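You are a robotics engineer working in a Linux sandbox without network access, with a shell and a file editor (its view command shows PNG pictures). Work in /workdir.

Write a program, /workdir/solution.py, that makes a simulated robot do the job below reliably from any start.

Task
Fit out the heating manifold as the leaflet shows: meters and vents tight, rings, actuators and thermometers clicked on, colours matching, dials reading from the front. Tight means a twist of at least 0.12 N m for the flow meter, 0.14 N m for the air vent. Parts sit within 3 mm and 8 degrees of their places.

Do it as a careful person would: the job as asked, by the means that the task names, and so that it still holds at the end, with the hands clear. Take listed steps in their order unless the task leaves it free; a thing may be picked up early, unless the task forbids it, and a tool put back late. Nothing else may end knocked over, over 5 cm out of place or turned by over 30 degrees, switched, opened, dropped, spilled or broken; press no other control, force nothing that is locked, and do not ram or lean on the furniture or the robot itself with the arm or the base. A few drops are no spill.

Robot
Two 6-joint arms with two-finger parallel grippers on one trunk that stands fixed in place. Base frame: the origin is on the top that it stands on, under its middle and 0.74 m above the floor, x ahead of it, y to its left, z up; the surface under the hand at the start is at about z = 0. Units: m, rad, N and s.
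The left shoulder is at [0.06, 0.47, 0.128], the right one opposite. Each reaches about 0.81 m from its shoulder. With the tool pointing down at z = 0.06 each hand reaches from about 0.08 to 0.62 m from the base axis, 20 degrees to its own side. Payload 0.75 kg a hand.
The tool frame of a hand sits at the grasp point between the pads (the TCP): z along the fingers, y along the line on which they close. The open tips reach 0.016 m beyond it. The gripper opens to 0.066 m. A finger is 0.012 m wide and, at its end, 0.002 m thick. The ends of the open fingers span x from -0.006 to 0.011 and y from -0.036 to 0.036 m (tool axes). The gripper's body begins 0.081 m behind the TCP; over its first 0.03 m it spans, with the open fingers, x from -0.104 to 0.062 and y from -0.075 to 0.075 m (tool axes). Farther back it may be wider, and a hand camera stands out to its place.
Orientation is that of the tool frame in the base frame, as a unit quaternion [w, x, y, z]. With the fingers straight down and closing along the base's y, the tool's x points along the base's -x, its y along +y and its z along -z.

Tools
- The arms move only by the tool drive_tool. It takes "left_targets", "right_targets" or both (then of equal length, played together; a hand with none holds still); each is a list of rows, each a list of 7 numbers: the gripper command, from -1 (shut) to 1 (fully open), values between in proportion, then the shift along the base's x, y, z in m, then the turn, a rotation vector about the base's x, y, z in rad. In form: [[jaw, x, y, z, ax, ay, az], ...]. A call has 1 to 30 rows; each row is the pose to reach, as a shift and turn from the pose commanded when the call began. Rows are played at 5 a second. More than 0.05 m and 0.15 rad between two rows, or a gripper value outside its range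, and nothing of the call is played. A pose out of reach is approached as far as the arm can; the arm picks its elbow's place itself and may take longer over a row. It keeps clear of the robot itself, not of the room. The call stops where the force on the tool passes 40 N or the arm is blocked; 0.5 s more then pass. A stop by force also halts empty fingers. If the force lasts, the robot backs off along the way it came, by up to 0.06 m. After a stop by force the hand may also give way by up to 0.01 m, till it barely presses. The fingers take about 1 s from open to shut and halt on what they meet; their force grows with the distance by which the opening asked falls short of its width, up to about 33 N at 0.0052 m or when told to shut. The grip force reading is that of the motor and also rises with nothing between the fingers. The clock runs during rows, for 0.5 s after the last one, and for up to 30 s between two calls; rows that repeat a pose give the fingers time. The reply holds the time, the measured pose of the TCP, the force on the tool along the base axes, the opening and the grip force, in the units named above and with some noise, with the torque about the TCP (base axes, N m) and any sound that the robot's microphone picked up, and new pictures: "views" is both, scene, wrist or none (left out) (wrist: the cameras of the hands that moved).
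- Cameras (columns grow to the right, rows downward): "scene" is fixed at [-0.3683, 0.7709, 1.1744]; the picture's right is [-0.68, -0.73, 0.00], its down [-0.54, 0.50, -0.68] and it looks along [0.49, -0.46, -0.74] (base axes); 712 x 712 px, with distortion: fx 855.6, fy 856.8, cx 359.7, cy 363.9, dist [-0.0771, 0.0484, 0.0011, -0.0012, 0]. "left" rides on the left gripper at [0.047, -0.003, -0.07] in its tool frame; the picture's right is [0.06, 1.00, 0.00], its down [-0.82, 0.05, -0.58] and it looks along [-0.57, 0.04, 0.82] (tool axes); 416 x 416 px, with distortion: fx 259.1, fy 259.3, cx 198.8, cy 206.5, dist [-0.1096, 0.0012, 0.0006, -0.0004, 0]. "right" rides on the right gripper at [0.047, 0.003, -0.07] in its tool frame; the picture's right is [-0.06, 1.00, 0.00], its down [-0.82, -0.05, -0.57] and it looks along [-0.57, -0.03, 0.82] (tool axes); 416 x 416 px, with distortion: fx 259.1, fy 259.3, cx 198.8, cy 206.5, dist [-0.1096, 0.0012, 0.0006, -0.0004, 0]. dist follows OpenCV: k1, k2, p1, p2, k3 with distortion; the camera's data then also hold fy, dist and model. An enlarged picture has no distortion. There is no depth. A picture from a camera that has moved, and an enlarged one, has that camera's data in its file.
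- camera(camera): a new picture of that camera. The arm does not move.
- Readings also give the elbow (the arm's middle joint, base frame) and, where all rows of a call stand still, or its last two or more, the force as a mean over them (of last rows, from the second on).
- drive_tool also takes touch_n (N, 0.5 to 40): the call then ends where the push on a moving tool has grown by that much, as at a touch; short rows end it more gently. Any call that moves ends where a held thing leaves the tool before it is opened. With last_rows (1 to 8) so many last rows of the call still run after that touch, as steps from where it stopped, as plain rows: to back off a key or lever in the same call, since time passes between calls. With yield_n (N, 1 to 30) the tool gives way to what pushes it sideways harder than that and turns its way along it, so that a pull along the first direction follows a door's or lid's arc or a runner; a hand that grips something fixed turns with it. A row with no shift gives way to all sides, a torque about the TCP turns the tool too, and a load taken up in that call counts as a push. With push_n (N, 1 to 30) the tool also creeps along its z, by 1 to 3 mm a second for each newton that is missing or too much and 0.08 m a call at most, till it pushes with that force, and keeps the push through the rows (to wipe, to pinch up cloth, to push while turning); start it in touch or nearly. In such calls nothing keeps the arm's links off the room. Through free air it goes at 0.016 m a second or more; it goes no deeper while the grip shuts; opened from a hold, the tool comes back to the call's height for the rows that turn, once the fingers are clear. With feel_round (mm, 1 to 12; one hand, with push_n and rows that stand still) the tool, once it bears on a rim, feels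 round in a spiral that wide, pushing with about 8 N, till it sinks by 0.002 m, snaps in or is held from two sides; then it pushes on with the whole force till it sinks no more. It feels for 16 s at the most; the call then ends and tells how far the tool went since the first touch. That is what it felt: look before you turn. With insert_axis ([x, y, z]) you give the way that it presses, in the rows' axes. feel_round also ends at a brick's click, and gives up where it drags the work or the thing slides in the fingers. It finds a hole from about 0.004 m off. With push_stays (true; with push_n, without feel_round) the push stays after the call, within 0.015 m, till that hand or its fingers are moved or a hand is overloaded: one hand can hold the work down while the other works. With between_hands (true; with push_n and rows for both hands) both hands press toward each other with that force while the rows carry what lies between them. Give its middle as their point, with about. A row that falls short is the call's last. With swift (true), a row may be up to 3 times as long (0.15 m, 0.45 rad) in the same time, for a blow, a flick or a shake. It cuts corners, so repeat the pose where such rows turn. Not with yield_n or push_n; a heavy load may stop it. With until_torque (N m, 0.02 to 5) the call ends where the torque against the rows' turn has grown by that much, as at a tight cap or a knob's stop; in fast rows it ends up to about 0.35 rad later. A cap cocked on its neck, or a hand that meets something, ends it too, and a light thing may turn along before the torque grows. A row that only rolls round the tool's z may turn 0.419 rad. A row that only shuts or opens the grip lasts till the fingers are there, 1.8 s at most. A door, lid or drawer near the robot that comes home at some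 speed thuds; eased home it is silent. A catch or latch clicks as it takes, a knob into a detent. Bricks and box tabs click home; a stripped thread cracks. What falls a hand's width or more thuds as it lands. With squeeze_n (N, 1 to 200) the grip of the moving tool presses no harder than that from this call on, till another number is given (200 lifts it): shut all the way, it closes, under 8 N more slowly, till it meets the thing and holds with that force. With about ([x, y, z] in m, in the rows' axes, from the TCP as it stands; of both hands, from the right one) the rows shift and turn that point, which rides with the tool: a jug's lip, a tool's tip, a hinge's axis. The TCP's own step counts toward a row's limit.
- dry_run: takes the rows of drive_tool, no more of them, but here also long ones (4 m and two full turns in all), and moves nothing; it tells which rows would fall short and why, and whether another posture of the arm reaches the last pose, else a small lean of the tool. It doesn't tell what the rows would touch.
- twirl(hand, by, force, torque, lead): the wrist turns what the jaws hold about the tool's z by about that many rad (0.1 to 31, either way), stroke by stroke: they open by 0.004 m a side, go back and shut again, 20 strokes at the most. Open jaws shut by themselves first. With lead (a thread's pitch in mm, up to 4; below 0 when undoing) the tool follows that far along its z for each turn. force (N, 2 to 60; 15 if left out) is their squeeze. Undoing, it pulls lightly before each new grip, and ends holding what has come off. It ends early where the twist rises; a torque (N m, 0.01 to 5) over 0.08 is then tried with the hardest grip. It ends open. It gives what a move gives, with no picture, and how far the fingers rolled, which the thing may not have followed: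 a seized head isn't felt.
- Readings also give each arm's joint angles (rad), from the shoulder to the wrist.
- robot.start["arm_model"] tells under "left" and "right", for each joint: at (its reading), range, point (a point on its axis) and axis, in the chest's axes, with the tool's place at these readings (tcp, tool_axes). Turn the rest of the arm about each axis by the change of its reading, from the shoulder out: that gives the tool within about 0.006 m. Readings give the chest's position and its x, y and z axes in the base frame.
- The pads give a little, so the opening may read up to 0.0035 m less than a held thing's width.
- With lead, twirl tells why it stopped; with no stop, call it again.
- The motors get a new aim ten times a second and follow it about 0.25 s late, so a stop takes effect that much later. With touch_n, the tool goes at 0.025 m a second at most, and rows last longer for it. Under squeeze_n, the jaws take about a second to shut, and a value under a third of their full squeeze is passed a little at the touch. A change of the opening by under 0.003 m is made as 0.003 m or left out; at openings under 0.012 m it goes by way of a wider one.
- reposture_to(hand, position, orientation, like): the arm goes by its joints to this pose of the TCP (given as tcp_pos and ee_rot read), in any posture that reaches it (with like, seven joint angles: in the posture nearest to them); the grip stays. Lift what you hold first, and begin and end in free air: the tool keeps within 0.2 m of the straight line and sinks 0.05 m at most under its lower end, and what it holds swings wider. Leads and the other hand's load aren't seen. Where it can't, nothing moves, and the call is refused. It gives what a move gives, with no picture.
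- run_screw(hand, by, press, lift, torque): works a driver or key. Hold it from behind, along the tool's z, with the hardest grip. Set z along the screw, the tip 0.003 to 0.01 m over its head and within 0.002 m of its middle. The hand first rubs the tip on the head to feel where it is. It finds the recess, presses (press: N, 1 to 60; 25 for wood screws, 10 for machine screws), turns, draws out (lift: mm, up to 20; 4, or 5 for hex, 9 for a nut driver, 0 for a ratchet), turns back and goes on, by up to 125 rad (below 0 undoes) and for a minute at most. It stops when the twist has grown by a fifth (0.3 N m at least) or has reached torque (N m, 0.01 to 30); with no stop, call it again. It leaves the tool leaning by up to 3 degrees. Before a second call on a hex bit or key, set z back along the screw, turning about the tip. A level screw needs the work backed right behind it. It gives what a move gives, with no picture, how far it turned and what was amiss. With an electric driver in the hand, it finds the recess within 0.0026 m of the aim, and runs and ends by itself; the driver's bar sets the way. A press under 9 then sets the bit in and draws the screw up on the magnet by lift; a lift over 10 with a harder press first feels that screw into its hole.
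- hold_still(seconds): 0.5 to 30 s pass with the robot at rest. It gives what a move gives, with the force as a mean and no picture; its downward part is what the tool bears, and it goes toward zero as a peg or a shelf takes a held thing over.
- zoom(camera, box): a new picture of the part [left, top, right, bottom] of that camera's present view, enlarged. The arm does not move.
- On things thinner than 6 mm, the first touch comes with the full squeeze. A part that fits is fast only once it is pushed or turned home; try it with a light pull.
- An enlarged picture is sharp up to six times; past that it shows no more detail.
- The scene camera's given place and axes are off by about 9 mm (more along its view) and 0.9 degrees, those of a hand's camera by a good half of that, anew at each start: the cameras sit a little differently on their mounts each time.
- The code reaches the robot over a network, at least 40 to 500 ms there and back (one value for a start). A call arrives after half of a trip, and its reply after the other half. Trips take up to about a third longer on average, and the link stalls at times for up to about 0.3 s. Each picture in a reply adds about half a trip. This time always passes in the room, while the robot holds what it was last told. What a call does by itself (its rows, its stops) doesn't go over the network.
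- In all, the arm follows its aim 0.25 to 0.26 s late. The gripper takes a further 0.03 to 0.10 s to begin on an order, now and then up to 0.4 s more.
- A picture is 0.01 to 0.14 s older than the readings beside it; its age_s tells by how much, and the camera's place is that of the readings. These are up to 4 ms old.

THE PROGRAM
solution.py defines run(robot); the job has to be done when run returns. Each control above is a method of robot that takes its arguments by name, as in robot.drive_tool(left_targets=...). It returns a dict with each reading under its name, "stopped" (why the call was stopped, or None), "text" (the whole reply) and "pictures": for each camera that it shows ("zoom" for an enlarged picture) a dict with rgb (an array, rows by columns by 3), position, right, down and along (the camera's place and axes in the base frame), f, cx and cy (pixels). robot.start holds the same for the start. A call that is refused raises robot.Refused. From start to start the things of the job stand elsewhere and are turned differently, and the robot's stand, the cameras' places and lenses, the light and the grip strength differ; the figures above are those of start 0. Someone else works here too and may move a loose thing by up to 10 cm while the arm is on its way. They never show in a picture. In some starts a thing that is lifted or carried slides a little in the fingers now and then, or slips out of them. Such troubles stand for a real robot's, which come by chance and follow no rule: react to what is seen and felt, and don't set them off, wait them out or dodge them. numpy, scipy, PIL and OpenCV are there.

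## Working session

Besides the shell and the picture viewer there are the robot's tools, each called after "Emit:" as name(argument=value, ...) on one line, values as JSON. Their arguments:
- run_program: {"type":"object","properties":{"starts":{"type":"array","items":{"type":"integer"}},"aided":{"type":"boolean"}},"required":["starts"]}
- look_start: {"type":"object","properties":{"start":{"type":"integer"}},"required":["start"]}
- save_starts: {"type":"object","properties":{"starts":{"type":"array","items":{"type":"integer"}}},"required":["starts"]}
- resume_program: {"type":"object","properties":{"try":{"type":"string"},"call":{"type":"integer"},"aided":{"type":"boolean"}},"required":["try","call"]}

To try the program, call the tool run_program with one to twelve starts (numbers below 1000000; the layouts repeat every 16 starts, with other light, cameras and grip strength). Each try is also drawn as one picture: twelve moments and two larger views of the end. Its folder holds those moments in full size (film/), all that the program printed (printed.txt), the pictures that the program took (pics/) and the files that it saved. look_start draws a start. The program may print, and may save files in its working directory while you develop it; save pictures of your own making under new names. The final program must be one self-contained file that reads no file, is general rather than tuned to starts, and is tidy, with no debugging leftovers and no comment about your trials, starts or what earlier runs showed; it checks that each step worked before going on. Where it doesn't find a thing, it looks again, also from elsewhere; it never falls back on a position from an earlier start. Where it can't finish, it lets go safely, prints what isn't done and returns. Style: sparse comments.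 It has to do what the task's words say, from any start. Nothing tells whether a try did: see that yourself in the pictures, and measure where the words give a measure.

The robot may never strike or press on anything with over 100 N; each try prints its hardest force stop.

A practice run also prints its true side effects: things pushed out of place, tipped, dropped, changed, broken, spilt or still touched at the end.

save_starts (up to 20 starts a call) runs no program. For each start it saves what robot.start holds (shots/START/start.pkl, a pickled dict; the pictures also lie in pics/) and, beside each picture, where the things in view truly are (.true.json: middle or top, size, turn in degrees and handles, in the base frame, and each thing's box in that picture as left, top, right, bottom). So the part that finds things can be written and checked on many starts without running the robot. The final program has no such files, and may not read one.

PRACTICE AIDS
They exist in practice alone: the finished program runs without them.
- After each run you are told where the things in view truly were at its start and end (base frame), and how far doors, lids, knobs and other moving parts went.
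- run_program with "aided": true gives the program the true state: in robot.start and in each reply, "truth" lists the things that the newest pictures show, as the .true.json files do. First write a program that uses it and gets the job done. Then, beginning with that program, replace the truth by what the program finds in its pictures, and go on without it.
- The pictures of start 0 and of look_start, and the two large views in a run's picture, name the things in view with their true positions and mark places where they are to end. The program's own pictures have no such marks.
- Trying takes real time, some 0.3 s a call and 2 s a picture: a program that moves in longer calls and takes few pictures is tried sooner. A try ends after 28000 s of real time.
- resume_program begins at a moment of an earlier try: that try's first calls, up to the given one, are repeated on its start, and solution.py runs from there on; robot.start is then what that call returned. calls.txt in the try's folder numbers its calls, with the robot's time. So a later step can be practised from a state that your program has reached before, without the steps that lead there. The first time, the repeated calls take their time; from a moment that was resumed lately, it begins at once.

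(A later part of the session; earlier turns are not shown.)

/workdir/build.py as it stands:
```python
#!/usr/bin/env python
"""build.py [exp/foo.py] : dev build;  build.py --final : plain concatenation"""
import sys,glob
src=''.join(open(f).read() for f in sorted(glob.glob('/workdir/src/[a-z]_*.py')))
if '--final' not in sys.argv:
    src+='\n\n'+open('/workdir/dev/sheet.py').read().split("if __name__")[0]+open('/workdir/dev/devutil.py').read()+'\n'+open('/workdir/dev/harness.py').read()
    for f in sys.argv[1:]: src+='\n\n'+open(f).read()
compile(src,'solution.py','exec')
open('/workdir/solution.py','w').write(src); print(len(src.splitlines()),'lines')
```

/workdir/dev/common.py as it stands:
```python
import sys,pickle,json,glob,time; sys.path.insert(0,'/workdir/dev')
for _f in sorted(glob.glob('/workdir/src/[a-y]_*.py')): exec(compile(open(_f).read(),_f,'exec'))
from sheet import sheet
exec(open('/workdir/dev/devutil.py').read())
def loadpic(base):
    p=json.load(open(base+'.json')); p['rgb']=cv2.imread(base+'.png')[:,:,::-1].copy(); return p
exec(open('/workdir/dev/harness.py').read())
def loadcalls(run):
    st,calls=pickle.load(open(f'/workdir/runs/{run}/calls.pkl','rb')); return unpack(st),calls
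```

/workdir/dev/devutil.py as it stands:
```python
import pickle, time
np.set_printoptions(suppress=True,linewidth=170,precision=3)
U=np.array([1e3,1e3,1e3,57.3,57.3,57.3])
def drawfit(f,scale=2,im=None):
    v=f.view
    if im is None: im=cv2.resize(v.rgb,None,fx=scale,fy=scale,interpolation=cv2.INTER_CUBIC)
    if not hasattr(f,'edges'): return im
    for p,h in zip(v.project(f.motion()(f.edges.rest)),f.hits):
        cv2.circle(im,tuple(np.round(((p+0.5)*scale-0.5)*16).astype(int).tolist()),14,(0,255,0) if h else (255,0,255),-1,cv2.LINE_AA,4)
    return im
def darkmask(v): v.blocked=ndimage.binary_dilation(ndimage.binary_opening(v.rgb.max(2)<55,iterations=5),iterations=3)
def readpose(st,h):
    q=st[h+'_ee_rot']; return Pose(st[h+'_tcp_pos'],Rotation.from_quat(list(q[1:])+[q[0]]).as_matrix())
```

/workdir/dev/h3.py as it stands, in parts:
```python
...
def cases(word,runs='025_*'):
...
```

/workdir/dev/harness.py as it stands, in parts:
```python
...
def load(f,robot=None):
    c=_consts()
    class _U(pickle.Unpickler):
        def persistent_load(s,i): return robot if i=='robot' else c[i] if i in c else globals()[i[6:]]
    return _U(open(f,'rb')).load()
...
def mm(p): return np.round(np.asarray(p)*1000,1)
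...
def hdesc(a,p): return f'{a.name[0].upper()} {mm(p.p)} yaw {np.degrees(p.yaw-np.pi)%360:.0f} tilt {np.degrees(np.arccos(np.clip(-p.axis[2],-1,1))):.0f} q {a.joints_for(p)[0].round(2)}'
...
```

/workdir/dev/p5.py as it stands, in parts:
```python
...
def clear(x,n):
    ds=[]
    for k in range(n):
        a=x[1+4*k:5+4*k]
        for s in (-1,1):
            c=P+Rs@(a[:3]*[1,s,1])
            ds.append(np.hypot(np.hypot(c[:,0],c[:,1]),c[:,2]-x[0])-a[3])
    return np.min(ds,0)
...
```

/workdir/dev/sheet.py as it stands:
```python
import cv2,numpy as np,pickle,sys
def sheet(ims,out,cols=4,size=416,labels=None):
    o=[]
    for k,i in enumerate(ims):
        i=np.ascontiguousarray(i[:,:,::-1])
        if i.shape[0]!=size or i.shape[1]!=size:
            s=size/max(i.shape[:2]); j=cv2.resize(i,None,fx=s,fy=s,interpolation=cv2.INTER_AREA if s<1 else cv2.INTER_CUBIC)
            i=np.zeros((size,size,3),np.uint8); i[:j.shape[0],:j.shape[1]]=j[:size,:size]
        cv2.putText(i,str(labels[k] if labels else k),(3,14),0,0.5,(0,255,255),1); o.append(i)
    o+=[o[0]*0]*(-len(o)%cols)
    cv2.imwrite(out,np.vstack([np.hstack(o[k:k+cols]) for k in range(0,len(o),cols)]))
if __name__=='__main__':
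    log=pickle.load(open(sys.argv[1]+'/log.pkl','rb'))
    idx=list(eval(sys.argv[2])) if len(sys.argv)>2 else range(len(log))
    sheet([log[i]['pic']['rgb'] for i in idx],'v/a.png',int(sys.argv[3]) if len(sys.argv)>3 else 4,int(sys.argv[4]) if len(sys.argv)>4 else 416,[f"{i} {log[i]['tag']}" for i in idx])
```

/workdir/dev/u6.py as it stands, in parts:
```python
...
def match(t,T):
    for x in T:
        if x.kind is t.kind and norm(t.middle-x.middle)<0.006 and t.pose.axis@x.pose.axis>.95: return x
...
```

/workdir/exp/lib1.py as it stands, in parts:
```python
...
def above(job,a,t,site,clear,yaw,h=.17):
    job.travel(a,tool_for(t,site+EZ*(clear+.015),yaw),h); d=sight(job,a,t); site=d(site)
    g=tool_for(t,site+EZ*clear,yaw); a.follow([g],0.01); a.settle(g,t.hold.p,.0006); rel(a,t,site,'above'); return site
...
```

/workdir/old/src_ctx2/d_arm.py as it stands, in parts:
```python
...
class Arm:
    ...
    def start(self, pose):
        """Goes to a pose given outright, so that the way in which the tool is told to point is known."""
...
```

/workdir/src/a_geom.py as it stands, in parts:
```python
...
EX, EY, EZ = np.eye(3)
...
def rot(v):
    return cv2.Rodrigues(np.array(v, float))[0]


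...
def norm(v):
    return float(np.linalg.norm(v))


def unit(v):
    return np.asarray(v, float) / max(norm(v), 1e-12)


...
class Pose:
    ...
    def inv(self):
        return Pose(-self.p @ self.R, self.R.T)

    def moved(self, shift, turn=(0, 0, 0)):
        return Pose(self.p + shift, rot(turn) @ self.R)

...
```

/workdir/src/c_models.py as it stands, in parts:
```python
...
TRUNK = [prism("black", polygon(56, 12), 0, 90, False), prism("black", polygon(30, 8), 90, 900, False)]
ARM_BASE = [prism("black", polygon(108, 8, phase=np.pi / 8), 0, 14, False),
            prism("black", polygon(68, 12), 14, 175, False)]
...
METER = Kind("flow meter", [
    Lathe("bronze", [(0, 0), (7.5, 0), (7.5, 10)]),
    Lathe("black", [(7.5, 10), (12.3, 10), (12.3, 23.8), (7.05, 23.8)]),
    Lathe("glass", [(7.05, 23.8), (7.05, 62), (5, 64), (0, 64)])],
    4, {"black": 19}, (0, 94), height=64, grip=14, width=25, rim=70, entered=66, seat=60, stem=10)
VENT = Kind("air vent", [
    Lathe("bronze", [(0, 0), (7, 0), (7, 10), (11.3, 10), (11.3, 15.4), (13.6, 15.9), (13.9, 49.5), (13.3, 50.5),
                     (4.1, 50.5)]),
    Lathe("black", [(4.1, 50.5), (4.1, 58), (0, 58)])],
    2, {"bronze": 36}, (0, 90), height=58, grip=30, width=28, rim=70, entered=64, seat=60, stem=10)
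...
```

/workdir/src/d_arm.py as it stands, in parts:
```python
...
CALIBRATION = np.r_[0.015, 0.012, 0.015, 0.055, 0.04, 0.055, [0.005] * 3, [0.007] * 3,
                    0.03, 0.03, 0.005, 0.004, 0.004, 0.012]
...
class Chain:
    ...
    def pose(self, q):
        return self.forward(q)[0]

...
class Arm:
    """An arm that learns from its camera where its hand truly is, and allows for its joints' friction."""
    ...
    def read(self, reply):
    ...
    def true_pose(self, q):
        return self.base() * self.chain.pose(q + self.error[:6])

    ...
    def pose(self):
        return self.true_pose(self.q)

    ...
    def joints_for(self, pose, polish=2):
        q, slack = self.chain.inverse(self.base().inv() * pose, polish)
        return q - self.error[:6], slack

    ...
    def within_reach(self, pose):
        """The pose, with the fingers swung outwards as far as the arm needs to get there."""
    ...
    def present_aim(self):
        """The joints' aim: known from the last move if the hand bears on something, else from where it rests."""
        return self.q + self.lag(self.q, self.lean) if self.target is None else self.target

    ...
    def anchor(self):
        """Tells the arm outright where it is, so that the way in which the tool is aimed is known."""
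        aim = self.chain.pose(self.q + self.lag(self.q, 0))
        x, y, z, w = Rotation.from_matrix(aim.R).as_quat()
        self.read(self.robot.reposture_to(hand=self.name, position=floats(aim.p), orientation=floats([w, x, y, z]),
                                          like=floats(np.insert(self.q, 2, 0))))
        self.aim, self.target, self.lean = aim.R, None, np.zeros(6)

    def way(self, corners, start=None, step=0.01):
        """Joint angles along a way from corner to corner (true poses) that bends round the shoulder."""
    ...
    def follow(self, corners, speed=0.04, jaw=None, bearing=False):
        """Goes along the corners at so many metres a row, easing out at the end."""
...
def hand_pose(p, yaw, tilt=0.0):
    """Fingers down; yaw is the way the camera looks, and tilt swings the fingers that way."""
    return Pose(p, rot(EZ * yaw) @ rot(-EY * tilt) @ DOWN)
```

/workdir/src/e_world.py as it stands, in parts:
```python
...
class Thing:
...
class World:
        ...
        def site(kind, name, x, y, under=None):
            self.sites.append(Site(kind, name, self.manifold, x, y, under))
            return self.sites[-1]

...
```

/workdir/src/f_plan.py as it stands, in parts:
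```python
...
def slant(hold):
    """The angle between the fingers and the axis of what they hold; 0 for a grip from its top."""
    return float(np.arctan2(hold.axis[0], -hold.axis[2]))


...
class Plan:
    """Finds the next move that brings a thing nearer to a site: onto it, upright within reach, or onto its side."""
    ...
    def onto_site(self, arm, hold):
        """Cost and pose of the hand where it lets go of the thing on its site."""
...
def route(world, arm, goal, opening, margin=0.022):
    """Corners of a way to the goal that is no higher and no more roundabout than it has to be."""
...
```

```bash
cd /workdir; export OMP_NUM_THREADS=1 OPENBLAS_NUM_THREADS=1; cat > dev/m5.py <<'E'
import pickle,glob,numpy as np,collections,re
n=0; notes=collections.Counter(); keys=collections.Counter()
for f in sorted(glob.glob('/workdir/runs/0[1234]*/calls.pkl')):
    if int(f.split('/')[-2][:3])<20: continue
    try: st,calls=pickle.load(open(f,'rb'))
    except Exception as e: print(f,e); continue
    pos={s:np.array(st[s+'_tcp_pos']) for s in('left','right')}
    for k,name,kw,r in calls:
        if not isinstance(r,dict): continue
        if name=='drive_tool':
            keys.update(r.keys())
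            extra=[l for l in r['text'].split('\n') if not re.match(r't:|left_|right_|chest',l)]
            for l in extra: notes[re.sub(r'[-\d.]+','#',l)[:150]]+=1
        for s in pos:
            if s+'_tcp_pos' not in r: continue
            p=np.array(r[s+'_tcp_pos'])
            if name=='drive_tool' and s+'_targets' in kw:
                n+=1; d=p-pos[s]-kw[s+'_targets'][-1][1:4]
                if np.linalg.norm(d[:2])>0.025 and not r.get('stopped'): print(f.split('/')[-2],k,s,len(kw[s+'_targets']),(p*1000).round(),(d*1000).round(),np.round(r[s+'_joint angles'],2),extra)
            pos[s]=p
print(n); print(keys)
for k,v in notes.most_common(30): print(v,k)
E
python dev/m5.py | cut -c1-300 | tail -60
```

```text
025_start11 105 right 20 [-186. -478.  170.] [-131. -267.    2.] [-3.05 -0.3   0.    2.09 -0.08  1.44 -0.34] ['right hand out of reach, approached as far as the arm can: row 3 (row 3: joint 1 at its end (1 is at the shoulder); short by 0.012 m and 0.087 rad)', "right joints allow a turn about the to
025_start11 106 right 8 [-186. -477.  170.] [-101.  -36.   -0.] [-3.05 -0.3   0.    2.09 -0.07  1.44 -0.32] ['right hand out of reach, approached as far as the arm can: row 1 (row 1: joint 1 at its end (1 is at the shoulder); short by 0.017 m and 0.105 rad)', "right joints allow a turn about the too
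029_start28 1381 right 20 [ 31. -59.  20.] [-223.  204. -104.] [ 1.46  0.2   0.    2.27  1.32  0.4  -1.83] ["right hand out of reach, approached as far as the arm can: row 1 (row 1: the arm would meet the robot's body; short by 0.024 m and 0.052 rad)", "right joints allow a turn about the tool's z o
029_start28 1385 right 7 [ 30. -58.  22.] [   3.  -59. -102.] [ 1.46  0.2   0.    2.26  1.33  0.4  -1.84] ["right hand out of reach, approached as far as the arm can: row 1 (row 1: the arm would meet the robot's body; short by 0.006 m and 0.017 rad)", "right joints allow a turn about the tool's z of
029_start28 1387 right 28 [ 29. -58.  22.] [-256.  244.  -11.] [ 1.46  0.2   0.    2.26  1.32  0.4  -1.83] ["right hand out of reach, approached as far as the arm can: row 1 (row 1: the arm would meet the robot's body; short by 0.008 m and 0.017 rad)", "right joints allow a turn about the tool's z o
029_start28 1390 right 30 [ 49. -82.  44.] [ -49. -122. -225.] [ 1.57  0.03  0.    2.46  2.74  0.12 -3.04] ['right hand out of reach, approached as far as the arm can: row 5 (row 5: joint 6 at its end (1 is at the shoulder); short by 0.007 m and 0.07 rad)', "right joints allow a turn about the tool'
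029_start28 1392 right 30 [ 23. -67.  51.] [  8. 116. 139.] [ 1.54  0.07  0.    2.41  1.99  0.29 -2.45] ["right hand out of reach, approached as far as the arm can: row 3 (row 3: the arm would meet the robot's body; short by 0.006 m and 0.105 rad)", "right joints allow a turn about the tool's z of: 
029_start28 1393 right 12 [ 62. -98.  40.] [-36.  20.  10.] [ 1.55 -0.01  0.    2.49  2.51  0.06 -2.62] ["right hand out of reach, approached as far as the arm can: row 8 (row 8: the arm can't take that pose from this posture; short by 0.004 m and 0.035 rad)", "right joints allow a turn about the to
039_start1230 3402 left 10 [364. 110. 106.] [  6.  26. -41.] [0.61 0.58 0.   1.3  0.66 1.56 1.08] ["left joints allow a turn about the tool's z of: [4.014, -1.92]"]
90516
Counter({'stopped': 90516, 'text': 90516, 't': 90516, 'left_tcp_pos': 90516, 'left_ee_rot': 90516, 'left_ft_force': 90516, 'left_ft_torque': 90516, 'left_gripper_width': 90516, 'left_finger_force': 90516, 'left_joint angles': 90516, 'left_elbow': 90516, 'right_tcp_pos': 90516, 'right_ee_rot': 90516,
48389 right joints allow a turn about the tool's z of: [#, #]
42127 left joints allow a turn about the tool's z of: [#, #]
5290 stops so far: #, the hardest at # N
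583 heard: snap
207 right hand out of reach, approached as far as the arm can: row # (row #: the arm would meet the robot's body; short by # m and # rad)
79 heard: thud
67 right hand out of reach, approached as far as the arm can: row # (row #: joint # at its end (# is at the shoulder); short by # m and # rad)
45 left hand out of reach, approached as far as the arm can: row # (row #: the arm would meet the robot's body; short by # m and # rad)
43 stopped in row # (left hand): the held thing left the tool; the commanded pose is now the measured one
20 stopped in row # (left hand): the force on the tool passed its limit at # N (the readings are from after the stop); the commanded pose is now the meas
14 stopped in row # (right hand): the held thing left the tool; the commanded pose is now the measured one
13 stops so far: #
8 stopped in row # (right hand): the force on the tool passed its limit at # N (the readings are from after the stop); the commanded pose is now the mea
3 the left tool went since the first touch: [#, #, #]
2 stopped in row # (left hand): the arm was blocked (hand on something outside); the commanded pose is now the measured one
1 right hand out of reach, approached as far as the arm can: row # (row #: the arm can't take that pose from this posture; short by # m and # rad)
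1 heard: thud, thud
```

```bash
cd /workdir; export OMP_NUM_THREADS=1 OPENBLAS_NUM_THREADS=1; cat > dev/m6.py <<'E'
exec(open('/workdir/dev/cases.py').read())
job=load('/workdir/v/m3.pkl'); w=job.world; arm=job.arms[0]; site=w.sites[5]
print(mm(site.pose.p),mm(arm.shoulder),arm.chain.upper,arm.chain.fore)
for z in np.arange(0.11,0.16,0.004):
  for yaw in (270,285):
    tool=hand_pose([*site.pose.p[:2],z],np.radians(yaw),0.2); tool.p[:2]-=(tool.R@(0,0,0.046))[:2]
    g=arm.within_reach(tool); out=[]
    for pol in (0,1,2,5):
        q,sl=arm.joints_for(g,pol); out.append(f'{q[2]:.2f} {mm(norm(arm.true_pose(q).p-g.p))}')
    print(yaw,round(z,3),'slack',mm(arm.joints_for(tool,0)[1]),mm(sl),out)
E
python dev/m6.py
```

```text
[ 231.8 -125.8   60. ] [ 62.5 466.5 127.5] 0.30592139513280203 0.2999696817976749
270 0.11 slack 9.1 9.1 ['0.55 0.1', '0.55 0.0', '0.55 0.0', '0.55 0.0']
285 0.11 slack 11.0 11.0 ['0.59 0.0', '0.59 0.0', '0.59 0.0', '0.59 0.0']
270 0.114 slack 7.9 7.9 ['0.53 0.1', '0.53 0.0', '0.53 0.0', '0.53 0.0']
285 0.114 slack 9.8 9.8 ['0.57 0.0', '0.57 0.0', '0.57 0.0', '0.57 0.0']
270 0.118 slack 6.6 6.6 ['0.50 0.1', '0.50 0.0', '0.50 0.0', '0.50 0.0']
285 0.118 slack 8.6 8.6 ['0.54 0.0', '0.54 0.0', '0.54 0.0', '0.54 0.0']
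270 0.122 slack 5.4 5.4 ['0.47 0.1', '0.47 0.0', '0.47 0.0', '0.47 0.0']
285 0.122 slack 7.3 7.3 ['0.52 0.0', '0.52 0.0', '0.52 0.0', '0.52 0.0']
270 0.126 slack 4.1 4.1 ['0.44 0.1', '0.44 0.0', '0.44 0.0', '0.44 0.0']
285 0.126 slack 6.0 6.0 ['0.49 0.0', '0.49 0.0', '0.49 0.0', '0.49 0.0']
270 0.13 slack 2.8 4.8 ['0.46 0.1', '0.46 0.0', '0.46 0.0', '0.46 0.0']
285 0.13 slack 4.7 4.7 ['0.45 0.0', '0.45 0.0', '0.45 0.0', '0.45 0.0']
270 0.134 slack 1.5 5.4 ['0.47 0.1', '0.47 0.0', '0.47 0.0', '0.47 0.0']
285 0.134 slack 3.4 5.4 ['0.47 0.0', '0.47 0.0', '0.47 0.0', '0.47 0.0']
270 0.138 slack 0.1 4.1 ['0.44 0.1', '0.44 0.0', '0.44 0.0', '0.44 0.0']
285 0.138 slack 2.0 4.0 ['0.44 0.0', '0.44 0.0', '0.44 0.0', '0.44 0.0']
270 0.142 slack -1.3 4.7 ['0.45 0.1', '0.45 0.0', '0.45 0.0', '0.45 0.0']
285 0.142 slack 0.6 4.6 ['0.45 0.0', '0.45 0.0', '0.45 0.0', '0.45 0.0']
270 0.146 slack -2.7 5.2 ['0.47 0.1', '0.47 0.0', '0.47 0.0', '0.47 0.0']
285 0.146 slack -0.8 5.2 ['0.47 0.0', '0.47 0.0', '0.47 0.0', '0.47 0.0']
270 0.15 slack -4.1 3.8 ['0.43 0.1', '0.43 0.0', '0.43 0.0', '0.43 0.0']
285 0.15 slack -2.2 5.7 ['0.48 0.0', '0.48 0.0', '0.48 0.0', '0.48 0.0']
270 0.154 slack -5.5 4.3 ['0.44 0.1', '0.44 0.0', '0.44 0.0', '0.44 0.0']
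285 0.154 slack -3.6 4.3 ['0.44 0.0', '0.44 0.0', '0.44 0.0', '0.44 0.0']
270 0.158 slack -7.0 4.8 ['0.46 0.1', '0.46 0.0', '0.46 0.0', '0.46 0.0']
285 0.158 slack -5.1 4.8 ['0.46 0.0', '0.46 0.0', '0.46 0.0', '0.46 0.0']
```

```bash
cd /workdir; cp solution.py old/solution_041.py; cat > solution.py <<'E'
def run(robot):
    print(robot.start["text"])
    print(robot.drive_tool(left_targets=[[-1, 0, 0, 0, 0, 0, 0]] * 3)["text"])
E
```

```text
(no output)
```

Emit:
resume_program(try="041_start2003", call=1269)

```text
start 2003: the program ran to its end; ended at 1307 s after 1 calls; force stops 0; side effects: wr vent1 is still touched; picture: runs/043_start2003/film.png
truly, at the start (base frame, m): lock collar middle [0.449, 0.44, 0.006], turned 16.0 degrees; lock collar middle [0.188, 0.312, 0.006], turned -124.0 degrees; lock collar middle [0.364, 0.141, 0.006], turned 166.0 degrees; lock collar middle [0.23, 0.525, 0.006], turned 46.0 degrees; flow meter middle [0.335, 0.449, 0.05], turned -85.0 degrees; valve adapter ring middle [0.082, -0.102, 0.006], turned -140.0 degrees; yellow actuator middle [0.076, -0.321, 0.026], turned -108.0 degrees; flow meter middle [0.34, 0.396, 0.05], turned -85.0 degrees; valve adapter ring middle [0.188, -0.259, 0.006], turned -106.0 degrees; green actuator middle [0.353, -0.227, 0.026], turned -126.0 degrees; flow meter middle [0.345, 0.344, 0.05], turned -85.0 degrees; valve adapter ring middle [0.229, -0.202, 0.006], turned -97.0 degrees; orange actuator middle [0.177, -0.36, 0.026], turned -96.0 degrees; flow meter middle [0.35, 0.291, 0.05], turned -85.0 degrees; valve adapter ring middle [0.155, -0.19, 0.006], turned -119.0 degrees; purple actuator middle [0.372, -0.301, 0.026], turned -75.0 degrees
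truly, at the end (base frame, m): lock collar middle [0.449, 0.44, 0.006], turned 16.0 degrees; lock collar middle [0.188, 0.312, 0.006], turned -124.0 degrees; lock collar middle [0.364, 0.141, 0.006], turned 166.0 degrees; lock collar middle [0.23, 0.525, 0.006], turned 46.0 degrees; flow meter middle [0.305, 0.098, 0.092], turned 171.0 degrees; valve adapter ring middle [0.082, -0.102, 0.006], turned -140.0 degrees; yellow actuator middle [0.076, -0.321, 0.026], turned -108.0 degrees; flow meter middle [0.305, 0.042, 0.092], turned -129.0 degrees; valve adapter ring middle [0.188, -0.259, 0.006], turned -106.0 degrees; flow meter middle [0.305, -0.013, 0.092], turned -157.0 degrees; valve adapter ring middle [0.229, -0.202, 0.006], turned -97.0 degrees; orange actuator middle [0.177, -0.36, 0.026], turned -96.0 degrees; flow meter middle [0.305, -0.067, 0.092], turned 111.0 degrees; valve adapter ring middle [0.155, -0.19, 0.006], turned -119.0 degrees; purple actuator middle [0.372, -0.301, 0.026], turned -75.0 degrees; air vent middle [0.275, 0.444, 0.047], turned -84.0 degrees
t: 1305.5
left_tcp_pos: [0.2002, -0.0643, 0.1087]
left_ee_rot: [0.094, 0.619, 0.778, -0.057]
left_ft_force: [2.4, -11.8, 5.5]
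left_ft_torque: [0.02, 0.0, -0.04]
left_gripper_width: 0.0267
left_finger_force: 33.3
left_joint angles: [1.323, 0.572, 0.0, 1.148, -0.024, 1.204, -0.016]
left_elbow: [0.1119, 0.2638, 0.3481]
right_tcp_pos: [0.2283, -0.6738, 0.2517]
right_ee_rot: [-0.011, 0.441, 0.897, -0.001]
right_ft_force: [-0.7, -0.1, -0.4]
right_ft_torque: [0.0, -0.03, 0.01]
right_gripper_width: 0.0345
right_finger_force: 0.1
right_joint angles: [-0.871, -0.298, 0.0, 1.806, -0.012, 1.655, 0.04]
right_elbow: [0.0399, -0.446, 0.432]
left joints allow a turn about the tool's z of: [2.967, -2.967]
chest position: [0.0002, 0.0001, 0.1279]
chest axes: [[1.0, 0.0, 0.0], [0.0, 1.0, 0.0], [0.0, 0.0, 1.0]]
t: 1306.7
left_tcp_pos: [0.2, -0.0638, 0.1086]
left_ee_rot: [0.094, 0.619, 0.778, -0.057]
left_ft_force: [1.8, -9.7, 5.7]
left_mean force: [1.95, -11.1, 5.59]
left_ft_torque: [0.05, -0.05, -0.04]
left_gripper_width: 0.0267
left_finger_force: 32.8
left_joint angles: [1.323, 0.571, 0.0, 1.152, -0.024, 1.203, -0.016]
left_elbow: [0.1119, 0.2638, 0.3481]
right_tcp_pos: [0.2283, -0.6738, 0.2517]
right_ee_rot: [-0.011, 0.441, 0.897, -0.001]
right_ft_force: [1.0, -0.3, -0.6]
right_mean force: [0.05, 0.19, -0.1]
right_ft_torque: [0.0, 0.01, -0.01]
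right_gripper_width: 0.0345
right_finger_force: 0.0
right_joint angles: [-0.871, -0.298, 0.0, 1.806, -0.012, 1.655, 0.04]
right_elbow: [0.0399, -0.446, 0.432]
left joints allow a turn about the tool's z of: [2.967, -2.967]
chest position: [0.0002, 0.0001, 0.1279]
chest axes: [[1.0, 0.0, 0.0], [0.0, 1.0, 0.0], [0.0, 0.0, 1.0]]
```

```bash
cd /workdir; python build.py --final; export OMP_NUM_THREADS=1 OPENBLAS_NUM_THREADS=1; cat > dev/m7.py <<'E'
exec(open('/workdir/dev/cases.py').read())
job=load('/workdir/v/m3.pkl'); w=job.world; arm=job.arms[0]; site=w.sites[5]
w.robot = [(TRUNK, Pose(np.mean([a.shoulder - a.chain.shoulder for a in job.arms[:1]], 0) * (1, 1, 0)))]+[(ARM_BASE, Pose(a.shoulder * (1, 1, 0))) for a in job.arms]
for s in w.sites[:4]: w.things.append(Thing(METER,s.pose))
rng=np.random.default_rng(0); e0=arm.error.copy()
sent=[]
def send(self,rows,target):
    sent.append(np.array(rows)); self.aim=rot(rows[-1][3:])@self.aim; return ''
Arm.send=send
for k in range(150):
    arm.error=e0+rng.normal(size=18)*CALIBRATION*0.05
    t=Thing(VENT,Pose([0.0984,0.0798,0])); g=hand_pose([0.0986,0.0796,0.0481],np.radians(300),0.2+rng.normal()*0.01)
    arm.held,arm.hold=t,g.inv()*t.pose; arm.width=0.027
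    arm.q=arm.joints_for(g.moved(EZ*0.022))[0]; arm.target=None; arm.aim=arm.chain.pose(arm.present_aim()).R; start=arm.chain.pose(arm.present_aim())
    cost,tool=Plan(w,job.arms,t,site).onto_site(arm,arm.hold)
    if cost==np.inf: print('inf'); continue
    goal=tool*arm.hold; above=Pose([*goal.p[:2],VENT.rim],goal.R).moved(EZ*0.016)*arm.hold.inv()
    sent.clear(); cs=route(w,arm,above,0.027); way=arm.way(cs); arm.follow(cs)
    end=start.p+sum(r[-1,:3] for r in sent); want=arm.chain.pose(arm.joints_for(arm.within_reach(above))[0]).p
    if k<3 or norm(end-want)>0.015: print(k,[len(r) for r in sent],mm(end-want),'min q2',way[:,2].min().round(3),[mm(c.p) for c in cs])
print(np.round(sent[0]*1000))
E
time python dev/m7.py
```

```text
2166 lines
inf
inf
inf
inf
inf
inf
inf
inf
inf
inf
inf
inf
inf
inf
inf
inf
inf
inf
inf
inf
inf
inf
inf
inf
inf
inf
inf
inf
inf
inf
inf
inf
inf
inf
inf
inf
inf
inf
inf
inf
inf
inf
inf
inf
inf
inf
inf
inf
inf
inf
inf
inf
inf
inf
inf
inf
inf
inf
inf
inf
inf
inf
inf
inf
inf
inf
inf
inf
inf
inf
inf
inf
inf
inf
inf
inf
inf
inf
inf
inf
inf
inf
inf
inf
inf
inf
inf
inf
inf
inf
inf
inf
inf
inf
inf
inf
inf
inf
inf
inf
inf
inf
inf
inf
inf
inf
inf
inf
inf
inf
inf
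inf
inf
inf
inf
inf
inf
inf
inf
inf
inf
inf
inf
inf
inf
inf
inf
inf
inf
inf
inf
inf
inf
inf
inf
inf
inf
inf
inf
inf
inf
inf
inf
inf
inf
inf
[[   0.   -5.   16.  -28.   -2.   -3.]
 [  -0.   -4.   49.  -28.   -2.   -1.]
 [  -0.   -3.   90.  -29.   -3.   -1.]
 [  28.   -4.   99.  -20.   -7.  -93.]
 [  64.   -4.   92.   -3.   -8. -218.]
 [  83.  -29.   93.   -2.  -10. -258.]
 [  93.  -67.   93.   -3.  -11. -257.]
 [ 103. -106.   94.   -3.  -11. -255.]
 [ 113. -144.   95.   -4.  -11. -252.]
 [ 123. -182.   95.   -5.  -11. -249.]
 [ 130. -207.   96.  -59.  -32. -247.]
 [ 130. -209.   79.  -41.  -25. -247.]
 [ 130. -209.   71.  -29.  -20. -247.]
 [ 131. -209.   67.  -22.  -18. -247.]]
real	0m2.814s
user	0m2.644s
sys	0m0.067s
```

```bash
cd /workdir; export OMP_NUM_THREADS=1 OPENBLAS_NUM_THREADS=1; sed -e 's/^for k in range(150):/for k in range(1):/' -e 's/^    cost,tool=Plan.*/    P=Plan(w,job.arms,t,site)\n    for R in P.turned(arm.hold,0)[16:22]:\n        tl=Pose([*site.pose.p[:2],VENT.entered],R)*arm.hold.inv(); print(hdesc(arm,tl),mm(arm.joints_for(tl,0)[1]),P.room.shares(tl(hand_skin(0.04)),MARGINS).round(2),P.room.cost(arm,tl,0.04))\n    sys.exit()/' dev/m7.py > /tmp/m.py; python /tmp/m.py
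```

```text
L [ 231.7 -126.1  112.1] yaw 240 tilt 12 q [ 1.26  1.06  0.24  0.13  1.7  -0.84] -11.1 [1. 1. 1.] inf
L [ 231.8 -126.1  112.1] yaw 255 tilt 12 q [ 1.27  1.06  0.24  0.09  1.67 -0.58] -4.4 [1. 1. 1.] inf
L [ 231.8 -126.1  112.1] yaw 270 tilt 12 q [ 1.29  1.05  0.24  0.04  1.65 -0.31] -0.2 [1. 1. 1.] inf
L [ 231.9 -126.1  112.1] yaw 285 tilt 12 q [ 1.31  1.    0.35 -0.02  1.59 -0.04] 1.5 [1. 1. 1.] inf
L [ 232.  -126.   112.1] yaw 300 tilt 12 q [ 1.33  1.04  0.27 -0.07  1.63  0.23] 0.3 [1. 1. 1.] inf
L [ 232.  -126.   112.1] yaw 315 tilt 12 q [ 1.34  1.06  0.24 -0.13  1.67  0.5 ] -3.5 [1. 1. 1.] inf
```

```bash
cd /workdir; export OMP_NUM_THREADS=1 OPENBLAS_NUM_THREADS=1; sed -e 's/^for k in range(150):/print(np.round(arm.error,4)); p0=site.pose.p.copy()\nfor k in range(300):\n    site.pose.p=p0+np.array([-.27,.96,0])*rng.uniform(0.004,0.009)/' -e "s/if cost==np.inf: print('inf'); continue/if cost==np.inf: continue/" -e 's/CALIBRATION\*0.05/CALIBRATION*0.1/' dev/m7.py > /tmp/m.py; time python /tmp/m.py
```

```text
[-0.014 -0.001 -0.009  0.021  0.01   0.015 -0.013  0.003  0.008  0.012  0.003 -0.011  0.002 -0.004 -0.     0.     0.003  0.008]
0 [13] [2.3 0.1 5.8] min q2 0.451 [array([ 98.6,  79.6, 158.1]), array([ 98.6,  79.6, 158.1]), array([172.9,  78.5, 158.1]), array([ 230. , -119.1,  158.1]), array([ 230. , -119.1,  134.1])]
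1 [13] [ 2.4 -0.1  7.3] min q2 0.429 [array([ 98.6,  79.6, 158.1]), array([ 98.6,  79.6, 158.1]), array([173. ,  82.3, 158.1]), array([ 230.8, -122.1,  158.1]), array([ 230.8, -122.1,  134.1])]
2 [13] [ 2.6 -1.1 10.2] min q2 0.432 [array([ 98.6,  79.6, 158.1]), array([ 98.6,  79.6, 158.1]), array([173.9,  77.9, 158.1]), array([ 230.1, -119.5,  158.1]), array([ 230.1, -119.5,  134.1])]
13 [13] [ 2.2  0.5 21.2] min q2 0.435 [array([ 98.6,  79.6, 158.1]), array([ 98.6,  79.6, 158.1]), array([171.4,  79.8, 158.1]), array([ 230.3, -120.2,  158.1]), array([ 230.3, -120.2,  134.1])]
30 [13] [ 2.2  0.6 21.2] min q2 0.433 [array([ 98.6,  79.6, 158.1]), array([ 98.6,  79.6, 158.1]), array([171.9,  81.5, 158.1]), array([ 229.9, -118.8,  158.1]), array([ 229.9, -118.8,  134.1])]
86 [13] [ 2.2  0.6 21.1] min q2 0.434 [array([ 98.6,  79.6, 158.1]), array([ 98.6,  79.6, 158.1]), array([171.6,  80.4, 158.1]), array([ 229.6, -117.8,  158.1]), array([ 229.6, -117.8,  134.1])]
156 [13] [ 2.2  0.5 21. ] min q2 0.438 [array([ 98.6,  79.6, 158.1]), array([ 98.6,  79.6, 158.1]), array([174.8,  77.3, 158.1]), array([ 230. , -119.1,  158.1]), array([ 230. , -119.1,  134.1])]
200 [13] [ 2.2  0.6 21. ] min q2 0.428 [array([ 98.6,  79.6, 158.1]), array([ 98.6,  79.6, 158.1]), array([174. ,  79.5, 158.1]), array([ 229.8, -118.3,  158.1]), array([ 229.8, -118.3,  134.1])]
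212 [13] [ 2.2  0.6 21.1] min q2 0.429 [array([ 98.6,  79.6, 158.1]), array([ 98.6,  79.6, 158.1]), array([173.6,  80.3, 158.1]), array([ 230.3, -120.2,  158.1]), array([ 230.3, -120.2,  134.1])]
232 [13] [ 2.2  0.5 21.1] min q2 0.435 [array([ 98.6,  79.6, 158.1]), array([ 98.6,  79.6, 158.1]), array([173.7,  79.8, 158.1]), array([ 230.2, -119.8,  158.1]), array([ 230.2, -119.8,  134.1])]
250 [13] [ 2.2  0.6 21. ] min q2 0.441 [array([ 98.6,  79.6, 158.1]), array([ 98.6,  79.6, 158.1]), array([173.7,  76.9, 158.1]), array([ 230.5, -120.9,  158.1]), array([ 230.5, -120.9,  134.1])]
295 [13] [ 2.2  0.5 20.5] min q2 0.461 [array([ 98.6,  79.6, 158.1]), array([ 98.6,  79.6, 158.1]), array([177.5,  72.7, 158.1]), array([ 229.8, -118.5,  158.1]), array([ 229.8, -118.5,  134.1])]
[[  -0.   -4.   29.  -29.   -1.    2.]
 [  -0.   -4.   70.  -29.   -3.    4.]
 [  11.   -3.   99.  -29.   -5.    7.]
 [  52.   -4.   93.  -10.   -6.    7.]
 [  80.  -16.   93.   -7.   -8.    7.]
 [  90.  -55.   93.   -8.   -9.    7.]
 [ 101.  -93.   94.   -8.   -9.    8.]
 [ 111. -131.   95.   -9.  -10.   11.]
 [ 121. -169.   95.  -10.   -9.   17.]
 [ 128. -197.   96.  -56.  -21.   20.]
 [ 129. -201.   84.  -51.  -20.   18.]
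 [ 129. -201.   76.  -35.  -15.   19.]
 [ 129. -199.   67.  -18.  -11.   19.]]
real	0m59.859s
user	0m59.750s
sys	0m0.040s
```

```bash
cd /workdir; cat > solution.py <<'E'
import numpy as np
ROWS=np.array([[0,-5,16,-28,-2,-3],[0,-4,49,-28,-2,-1],[0,-3,90,-29,-3,-1],[28,-4,99,-20,-7,-93],[64,-4,92,-3,-8,-218],[83,-29,93,-2,-10,-258],[93,-67,93,-3,-11,-257],[103,-106,94,-3,-11,-255],[113,-144,95,-4,-11,-252],[123,-182,95,-5,-11,-249],[130,-207,96,-59,-32,-247],[130,-209,79,-41,-25,-247],[130,-209,71,-29,-20,-247],[131,-209,67,-22,-18,-247]])/1000
def show(r): print(*[l for l in r["text"].split("\n") if not l.startswith(("right","chest"))],sep=" | ")
def run(robot):
    show(robot.start)
    print(robot.dry_run(left_targets=[[-1, 0, 0, 0.001, 0, 0, 0]])["text"])
    show(robot.drive_tool(left_targets=[[-1]+[float(v) for v in r] for r in ROWS]))
E
```

```text
(no output)
```

Emit:
resume_program(try="041_start2003", call=1268)

```text
start 2003: the program ran to its end; ended at 1304 s after 2 calls; force stops 0; side effects: wr vent1 is still touched; picture: runs/044_start2003/film.png
truly, at the start (base frame, m): lock collar middle [0.449, 0.44, 0.006], turned 16.0 degrees; lock collar middle [0.188, 0.312, 0.006], turned -124.0 degrees; lock collar middle [0.364, 0.141, 0.006], turned 166.0 degrees; lock collar middle [0.23, 0.525, 0.006], turned 46.0 degrees; flow meter middle [0.335, 0.449, 0.05], turned -85.0 degrees; valve adapter ring middle [0.082, -0.102, 0.006], turned -140.0 degrees; yellow actuator middle [0.076, -0.321, 0.026], turned -108.0 degrees; flow meter middle [0.34, 0.396, 0.05], turned -85.0 degrees; valve adapter ring middle [0.188, -0.259, 0.006], turned -106.0 degrees; green actuator middle [0.353, -0.227, 0.026], turned -126.0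 degrees; flow meter middle [0.345, 0.344, 0.05], turned -85.0 degrees; valve adapter ring middle [0.229, -0.202, 0.006], turned -97.0 degrees; orange actuator middle [0.177, -0.36, 0.026], turned -96.0 degrees; flow meter middle [0.35, 0.291, 0.05], turned -85.0 degrees; valve adapter ring middle [0.155, -0.19, 0.006], turned -119.0 degrees; purple actuator middle [0.372, -0.301, 0.026], turned -75.0 degrees
truly, at the end (base frame, m): lock collar middle [0.449, 0.44, 0.006], turned 16.0 degrees; lock collar middle [0.364, 0.141, 0.006], turned 166.0 degrees; lock collar middle [0.23, 0.525, 0.006], turned 46.0 degrees; flow meter middle [0.305, 0.098, 0.092], turned 171.0 degrees; valve adapter ring middle [0.082, -0.102, 0.006], turned -140.0 degrees; yellow actuator middle [0.076, -0.321, 0.026], turned -108.0 degrees; flow meter middle [0.305, 0.042, 0.092], turned -129.0 degrees; valve adapter ring middle [0.188, -0.259, 0.006], turned -106.0 degrees; green actuator middle [0.353, -0.227, 0.026], turned -126.0 degrees; flow meter middle [0.305, -0.013, 0.092], turned -157.0 degrees; valve adapter ring middle [0.229, -0.202, 0.006], turned -97.0 degrees; orange actuator middle [0.177, -0.36, 0.026], turned -96.0 degrees; flow meter middle [0.305, -0.067, 0.092], turned 111.0 degrees; valve adapter ring middle [0.155, -0.19, 0.006], turned -119.0 degrees; purple actuator middle [0.372, -0.301, 0.026], turned -75.0 degrees; air vent middle [0.275, 0.444, 0.047], turned -84.0 degrees
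t: 1301.2 | left_tcp_pos: [0.0904, 0.0856, 0.0654] | left_ee_rot: [0.092, 0.518, 0.849, -0.043] | left_ft_force: [-0.6, 0.0, -5.7] | left_ft_torque: [-0.11, -0.03, 0.05] | left_gripper_width: 0.0267 | left_finger_force: 33.3 | left_joint angles: [1.548, 0.122, 0.0, 2.002, -0.145, 0.852, 0.538] | left_elbow: [0.0619, 0.3738, 0.4191] | left joints allow a turn about the tool's z of: [3.491, -2.443]
every row is in reach
t: 1304.4 | left_tcp_pos: [0.2214, -0.1213, 0.1618] | left_ee_rot: [0.106, 0.618, 0.776, -0.075] | left_ft_force: [-0.7, 3.5, 0.4] | left_ft_torque: [-0.1, -0.01, -0.11] | left_gripper_width: 0.0267 | left_finger_force: 32.8 | left_joint angles: [1.306, 0.976, 0.0, 0.229, -0.003, 1.679, -0.042] | left_elbow: [0.1342, 0.1979, 0.2469] | left hand out of reach, approached as far as the arm can: row 11 (row 11: the arm is stretched; short by 0.009 m and 0.017 rad) | left joints allow a turn about the tool's z of: [2.967, -2.967]
```

```bash
cd /workdir; cat > exp/graze.py <<'E'
def run(robot):
    job=load('/workdir/v/m3.pkl'); w=job.world; arm=job.arms[0]; arm.robot=robot; arm.read(robot.start); arm.jaw=-1; arm.target=None; arm.anchor()
    home=arm.pose.moved(EZ*0.06); arm.follow([home])
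    texts=[]; dt=robot.drive_tool
    class R:
        Refused=robot.Refused
        def __getattr__(s,n): return getattr(robot,n)
        def drive_tool(s,**k):
            r=dt(**k); texts.append([l[40:150] for l in r['text'].split('\n') if 'reach' in l]); return r
    arm.robot=R()
    for e in np.arange(0,0.0101,0.0007):
        arm.anchor(); out=np.array([0.275,-0.961,0.3])
        aim=arm.present_aim(); arm.send([np.r_[unit(out)*e,0,0,0]],aim)
        goal=hand_pose([0.2305,-0.121,0.165],np.radians(285),0.25)
        arm.follow([home.moved(EZ*0.05),goal.moved(EZ*0.024),goal]); g=arm.within_reach(goal)
        print(mm(e),'miss',mm(arm.pose.p-g.p),'q2',arm.q[2].round(3),texts[-1])
        arm.follow([arm.pose.moved(np.array([-0.01,0.04,0.02]))]); arm.anchor(); arm.follow([home.moved(EZ*0.05),home])
E
python build.py exp/graze.py
```

```text
2361 lines
```

Emit:
resume_program(try="041_start2003", call=1268)

```text
start 2003: the program ran to its end; ended at 1441 s after 92 calls; force stops 0; side effects: wr vent1 is still touched; picture: runs/045_start2003/film.png
truly, at the start (base frame, m): lock collar middle [0.449, 0.44, 0.006], turned 16.0 degrees; lock collar middle [0.188, 0.312, 0.006], turned -124.0 degrees; lock collar middle [0.364, 0.141, 0.006], turned 166.0 degrees; lock collar middle [0.23, 0.525, 0.006], turned 46.0 degrees; flow meter middle [0.335, 0.449, 0.05], turned -85.0 degrees; valve adapter ring middle [0.082, -0.102, 0.006], turned -140.0 degrees; yellow actuator middle [0.076, -0.321, 0.026], turned -108.0 degrees; flow meter middle [0.34, 0.396, 0.05], turned -85.0 degrees; valve adapter ring middle [0.188, -0.259, 0.006], turned -106.0 degrees; green actuator middle [0.353, -0.227, 0.026], turned -126.0 degrees; flow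 meter middle [0.345, 0.344, 0.05], turned -85.0 degrees; valve adapter ring middle [0.229, -0.202, 0.006], turned -97.0 degrees; orange actuator middle [0.177, -0.36, 0.026], turned -96.0 degrees; flow meter middle [0.35, 0.291, 0.05], turned -85.0 degrees; valve adapter ring middle [0.155, -0.19, 0.006], turned -119.0 degrees; purple actuator middle [0.372, -0.301, 0.026], turned -75.0 degrees
truly, at the end (base frame, m): lock collar middle [0.449, 0.44, 0.006], turned 16.0 degrees; lock collar middle [0.188, 0.312, 0.006], turned -124.0 degrees; lock collar middle [0.23, 0.525, 0.006], turned 46.0 degrees; valve adapter ring middle [0.082, -0.102, 0.006], turned -140.0 degrees; yellow actuator middle [0.076, -0.321, 0.026], turned -108.0 degrees; flow meter middle [0.305, 0.042, 0.092], turned -129.0 degrees; valve adapter ring middle [0.188, -0.259, 0.006], turned -106.0 degrees; green actuator middle [0.353, -0.227, 0.026], turned -126.0 degrees; flow meter middle [0.305, -0.013, 0.092], turned -157.0 degrees; valve adapter ring middle [0.229, -0.202, 0.006], turned -97.0 degrees; orange actuator middle [0.177, -0.36, 0.026], turned -96.0 degrees; flow meter middle [0.305, -0.067, 0.092], turned 111.0 degrees; valve adapter ring middle [0.155, -0.19, 0.006], turned -119.0 degrees; purple actuator middle [0.372, -0.301, 0.026], turned -75.0 degrees; air vent middle [0.275, 0.444, 0.047], turned -84.0 degrees; air vent middle [0.09, 0.086, 0.11], turned -154.0 degrees
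0.0 miss [ 1.2  1.1 -4.2] q2 0.453 []
0.7 miss [-0.3 -0.4 -0.4] q2 0.421 []
1.4 miss [ 1.  -1.9 -3.8] q2 0.353 []
2.1 miss [ 1.8 -1.8 -3.1] q2 0.364 []
2.8 miss [ 3.3 -3.3 -2.8] q2 0.28 []
3.5 miss [ 2.6 -4.  -0.9] q2 0.256 []
4.2 miss [ 2.4 -2.8 -6.4] q2 0.312 []
4.9 miss [ 4.1 -4.1 -5.6] q2 0.267 []
5.6 miss [ 2.9 -3.5 -2.3] q2 0.317 ['r as the arm can: row 11 (row 11: the arm is stretched; short by 0.004 m and 0.0 rad)']
6.3 miss [-5.   4.1 21.8] q2 0.295 ['r as the arm can: row 8 (row 8: the arm is stretched; short by 0.01 m and 0.035 rad)']
7.0 miss [-4.8  1.  15.7] q2 0.269 ['r as the arm can: row 8 (row 8: the arm is stretched; short by 0.009 m and 0.017 rad)']
7.7 miss [-6.5  3.5 20. ] q2 0.242 ['r as the arm can: row 8 (row 8: the arm is stretched; short by 0.011 m and 0.035 rad)']
8.4 miss [-4.8  3.5 20.2] q2 0.24 ['r as the arm can: row 8 (row 8: the arm is stretched; short by 0.01 m and 0.035 rad)']
9.1 miss [-7.1  5.5 22.5] q2 0.232 ['r as the arm can: row 8 (row 8: the arm is stretched; short by 0.014 m and 0.035 rad)']
9.8 miss [-16.8   9.9  20.3] q2 0.297 ['r as the arm can: row 8 (row 8: the arm is stretched; short by 0.028 m and 0.087 rad)']
```

```bash
cd /workdir; cat > exp/graze.py <<'E'
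def run(robot):
    job=load('/workdir/v/m3.pkl'); w=job.world; arm=job.arms[0]; arm.robot=robot; arm.read(robot.start); arm.jaw=-1; arm.target=None
    arm.aim=arm.chain.pose(arm.present_aim()).R; site=w.sites[5]
    print(repr(robot.start.get('stopped')),list(robot.start))
    w.robot = [(TRUNK, Pose((arm.shoulder - arm.chain.shoulder) * (1, 1, 0)))]+[(ARM_BASE, Pose(a.shoulder * (1, 1, 0))) for a in job.arms]
    for s in w.sites[:4]: w.things.append(Thing(METER,s.pose))
    home=arm.pose; rng=np.random.default_rng(1)
    texts=[]; dt=robot.drive_tool
    class R:
        Refused=robot.Refused
        def __getattr__(s,n): return getattr(robot,n)
        def drive_tool(s,**k):
            r=dt(**k); texts.append([l[58:150] for l in r['text'].split('\n') if 'reach' in l]); return r
    arm.robot=R(); p0=site.pose.p.copy(); t=Thing(VENT,Pose([0.0984,0.0798,0])); arm.held=t; w.things.append(t)
    arm.hold=home.moved(-0.022*EZ).inv()*t.pose; print(hdesc(arm,home),slant(arm.hold))
    for k in range(30):
        for s in np.arange(0,0.02,0.0005):
            site.pose.p=p0+np.array([-.27,.96,0])*s
            cost,tool=Plan(w,job.arms,t,site).onto_site(arm,arm.hold)
            if cost<np.inf: break
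        e=rng.uniform(0,0.012)*(k>0); aim=arm.present_aim(); arm.send([np.r_[unit([0.275,-0.961,0.3])*e,0,0,0]],aim)
        goal=tool*arm.hold; above=Pose([*goal.p[:2],VENT.rim],goal.R).moved(EZ*0.016)*arm.hold.inv()
        try: arm.follow(route(w,arm,above,0.027))
        except Mishap as m: print(m)
        print(mm(s),mm(e),'miss',mm(arm.pose.p-above.p),'q2',arm.q[2].round(3),texts[-1])
        arm.follow([arm.pose.moved(np.array([-0.01,0.04,0.04]))]); arm.anchor(); arm.follow([home.moved(EZ*0.1),home])
E
python build.py exp/graze.py
```

```text
2370 lines
```

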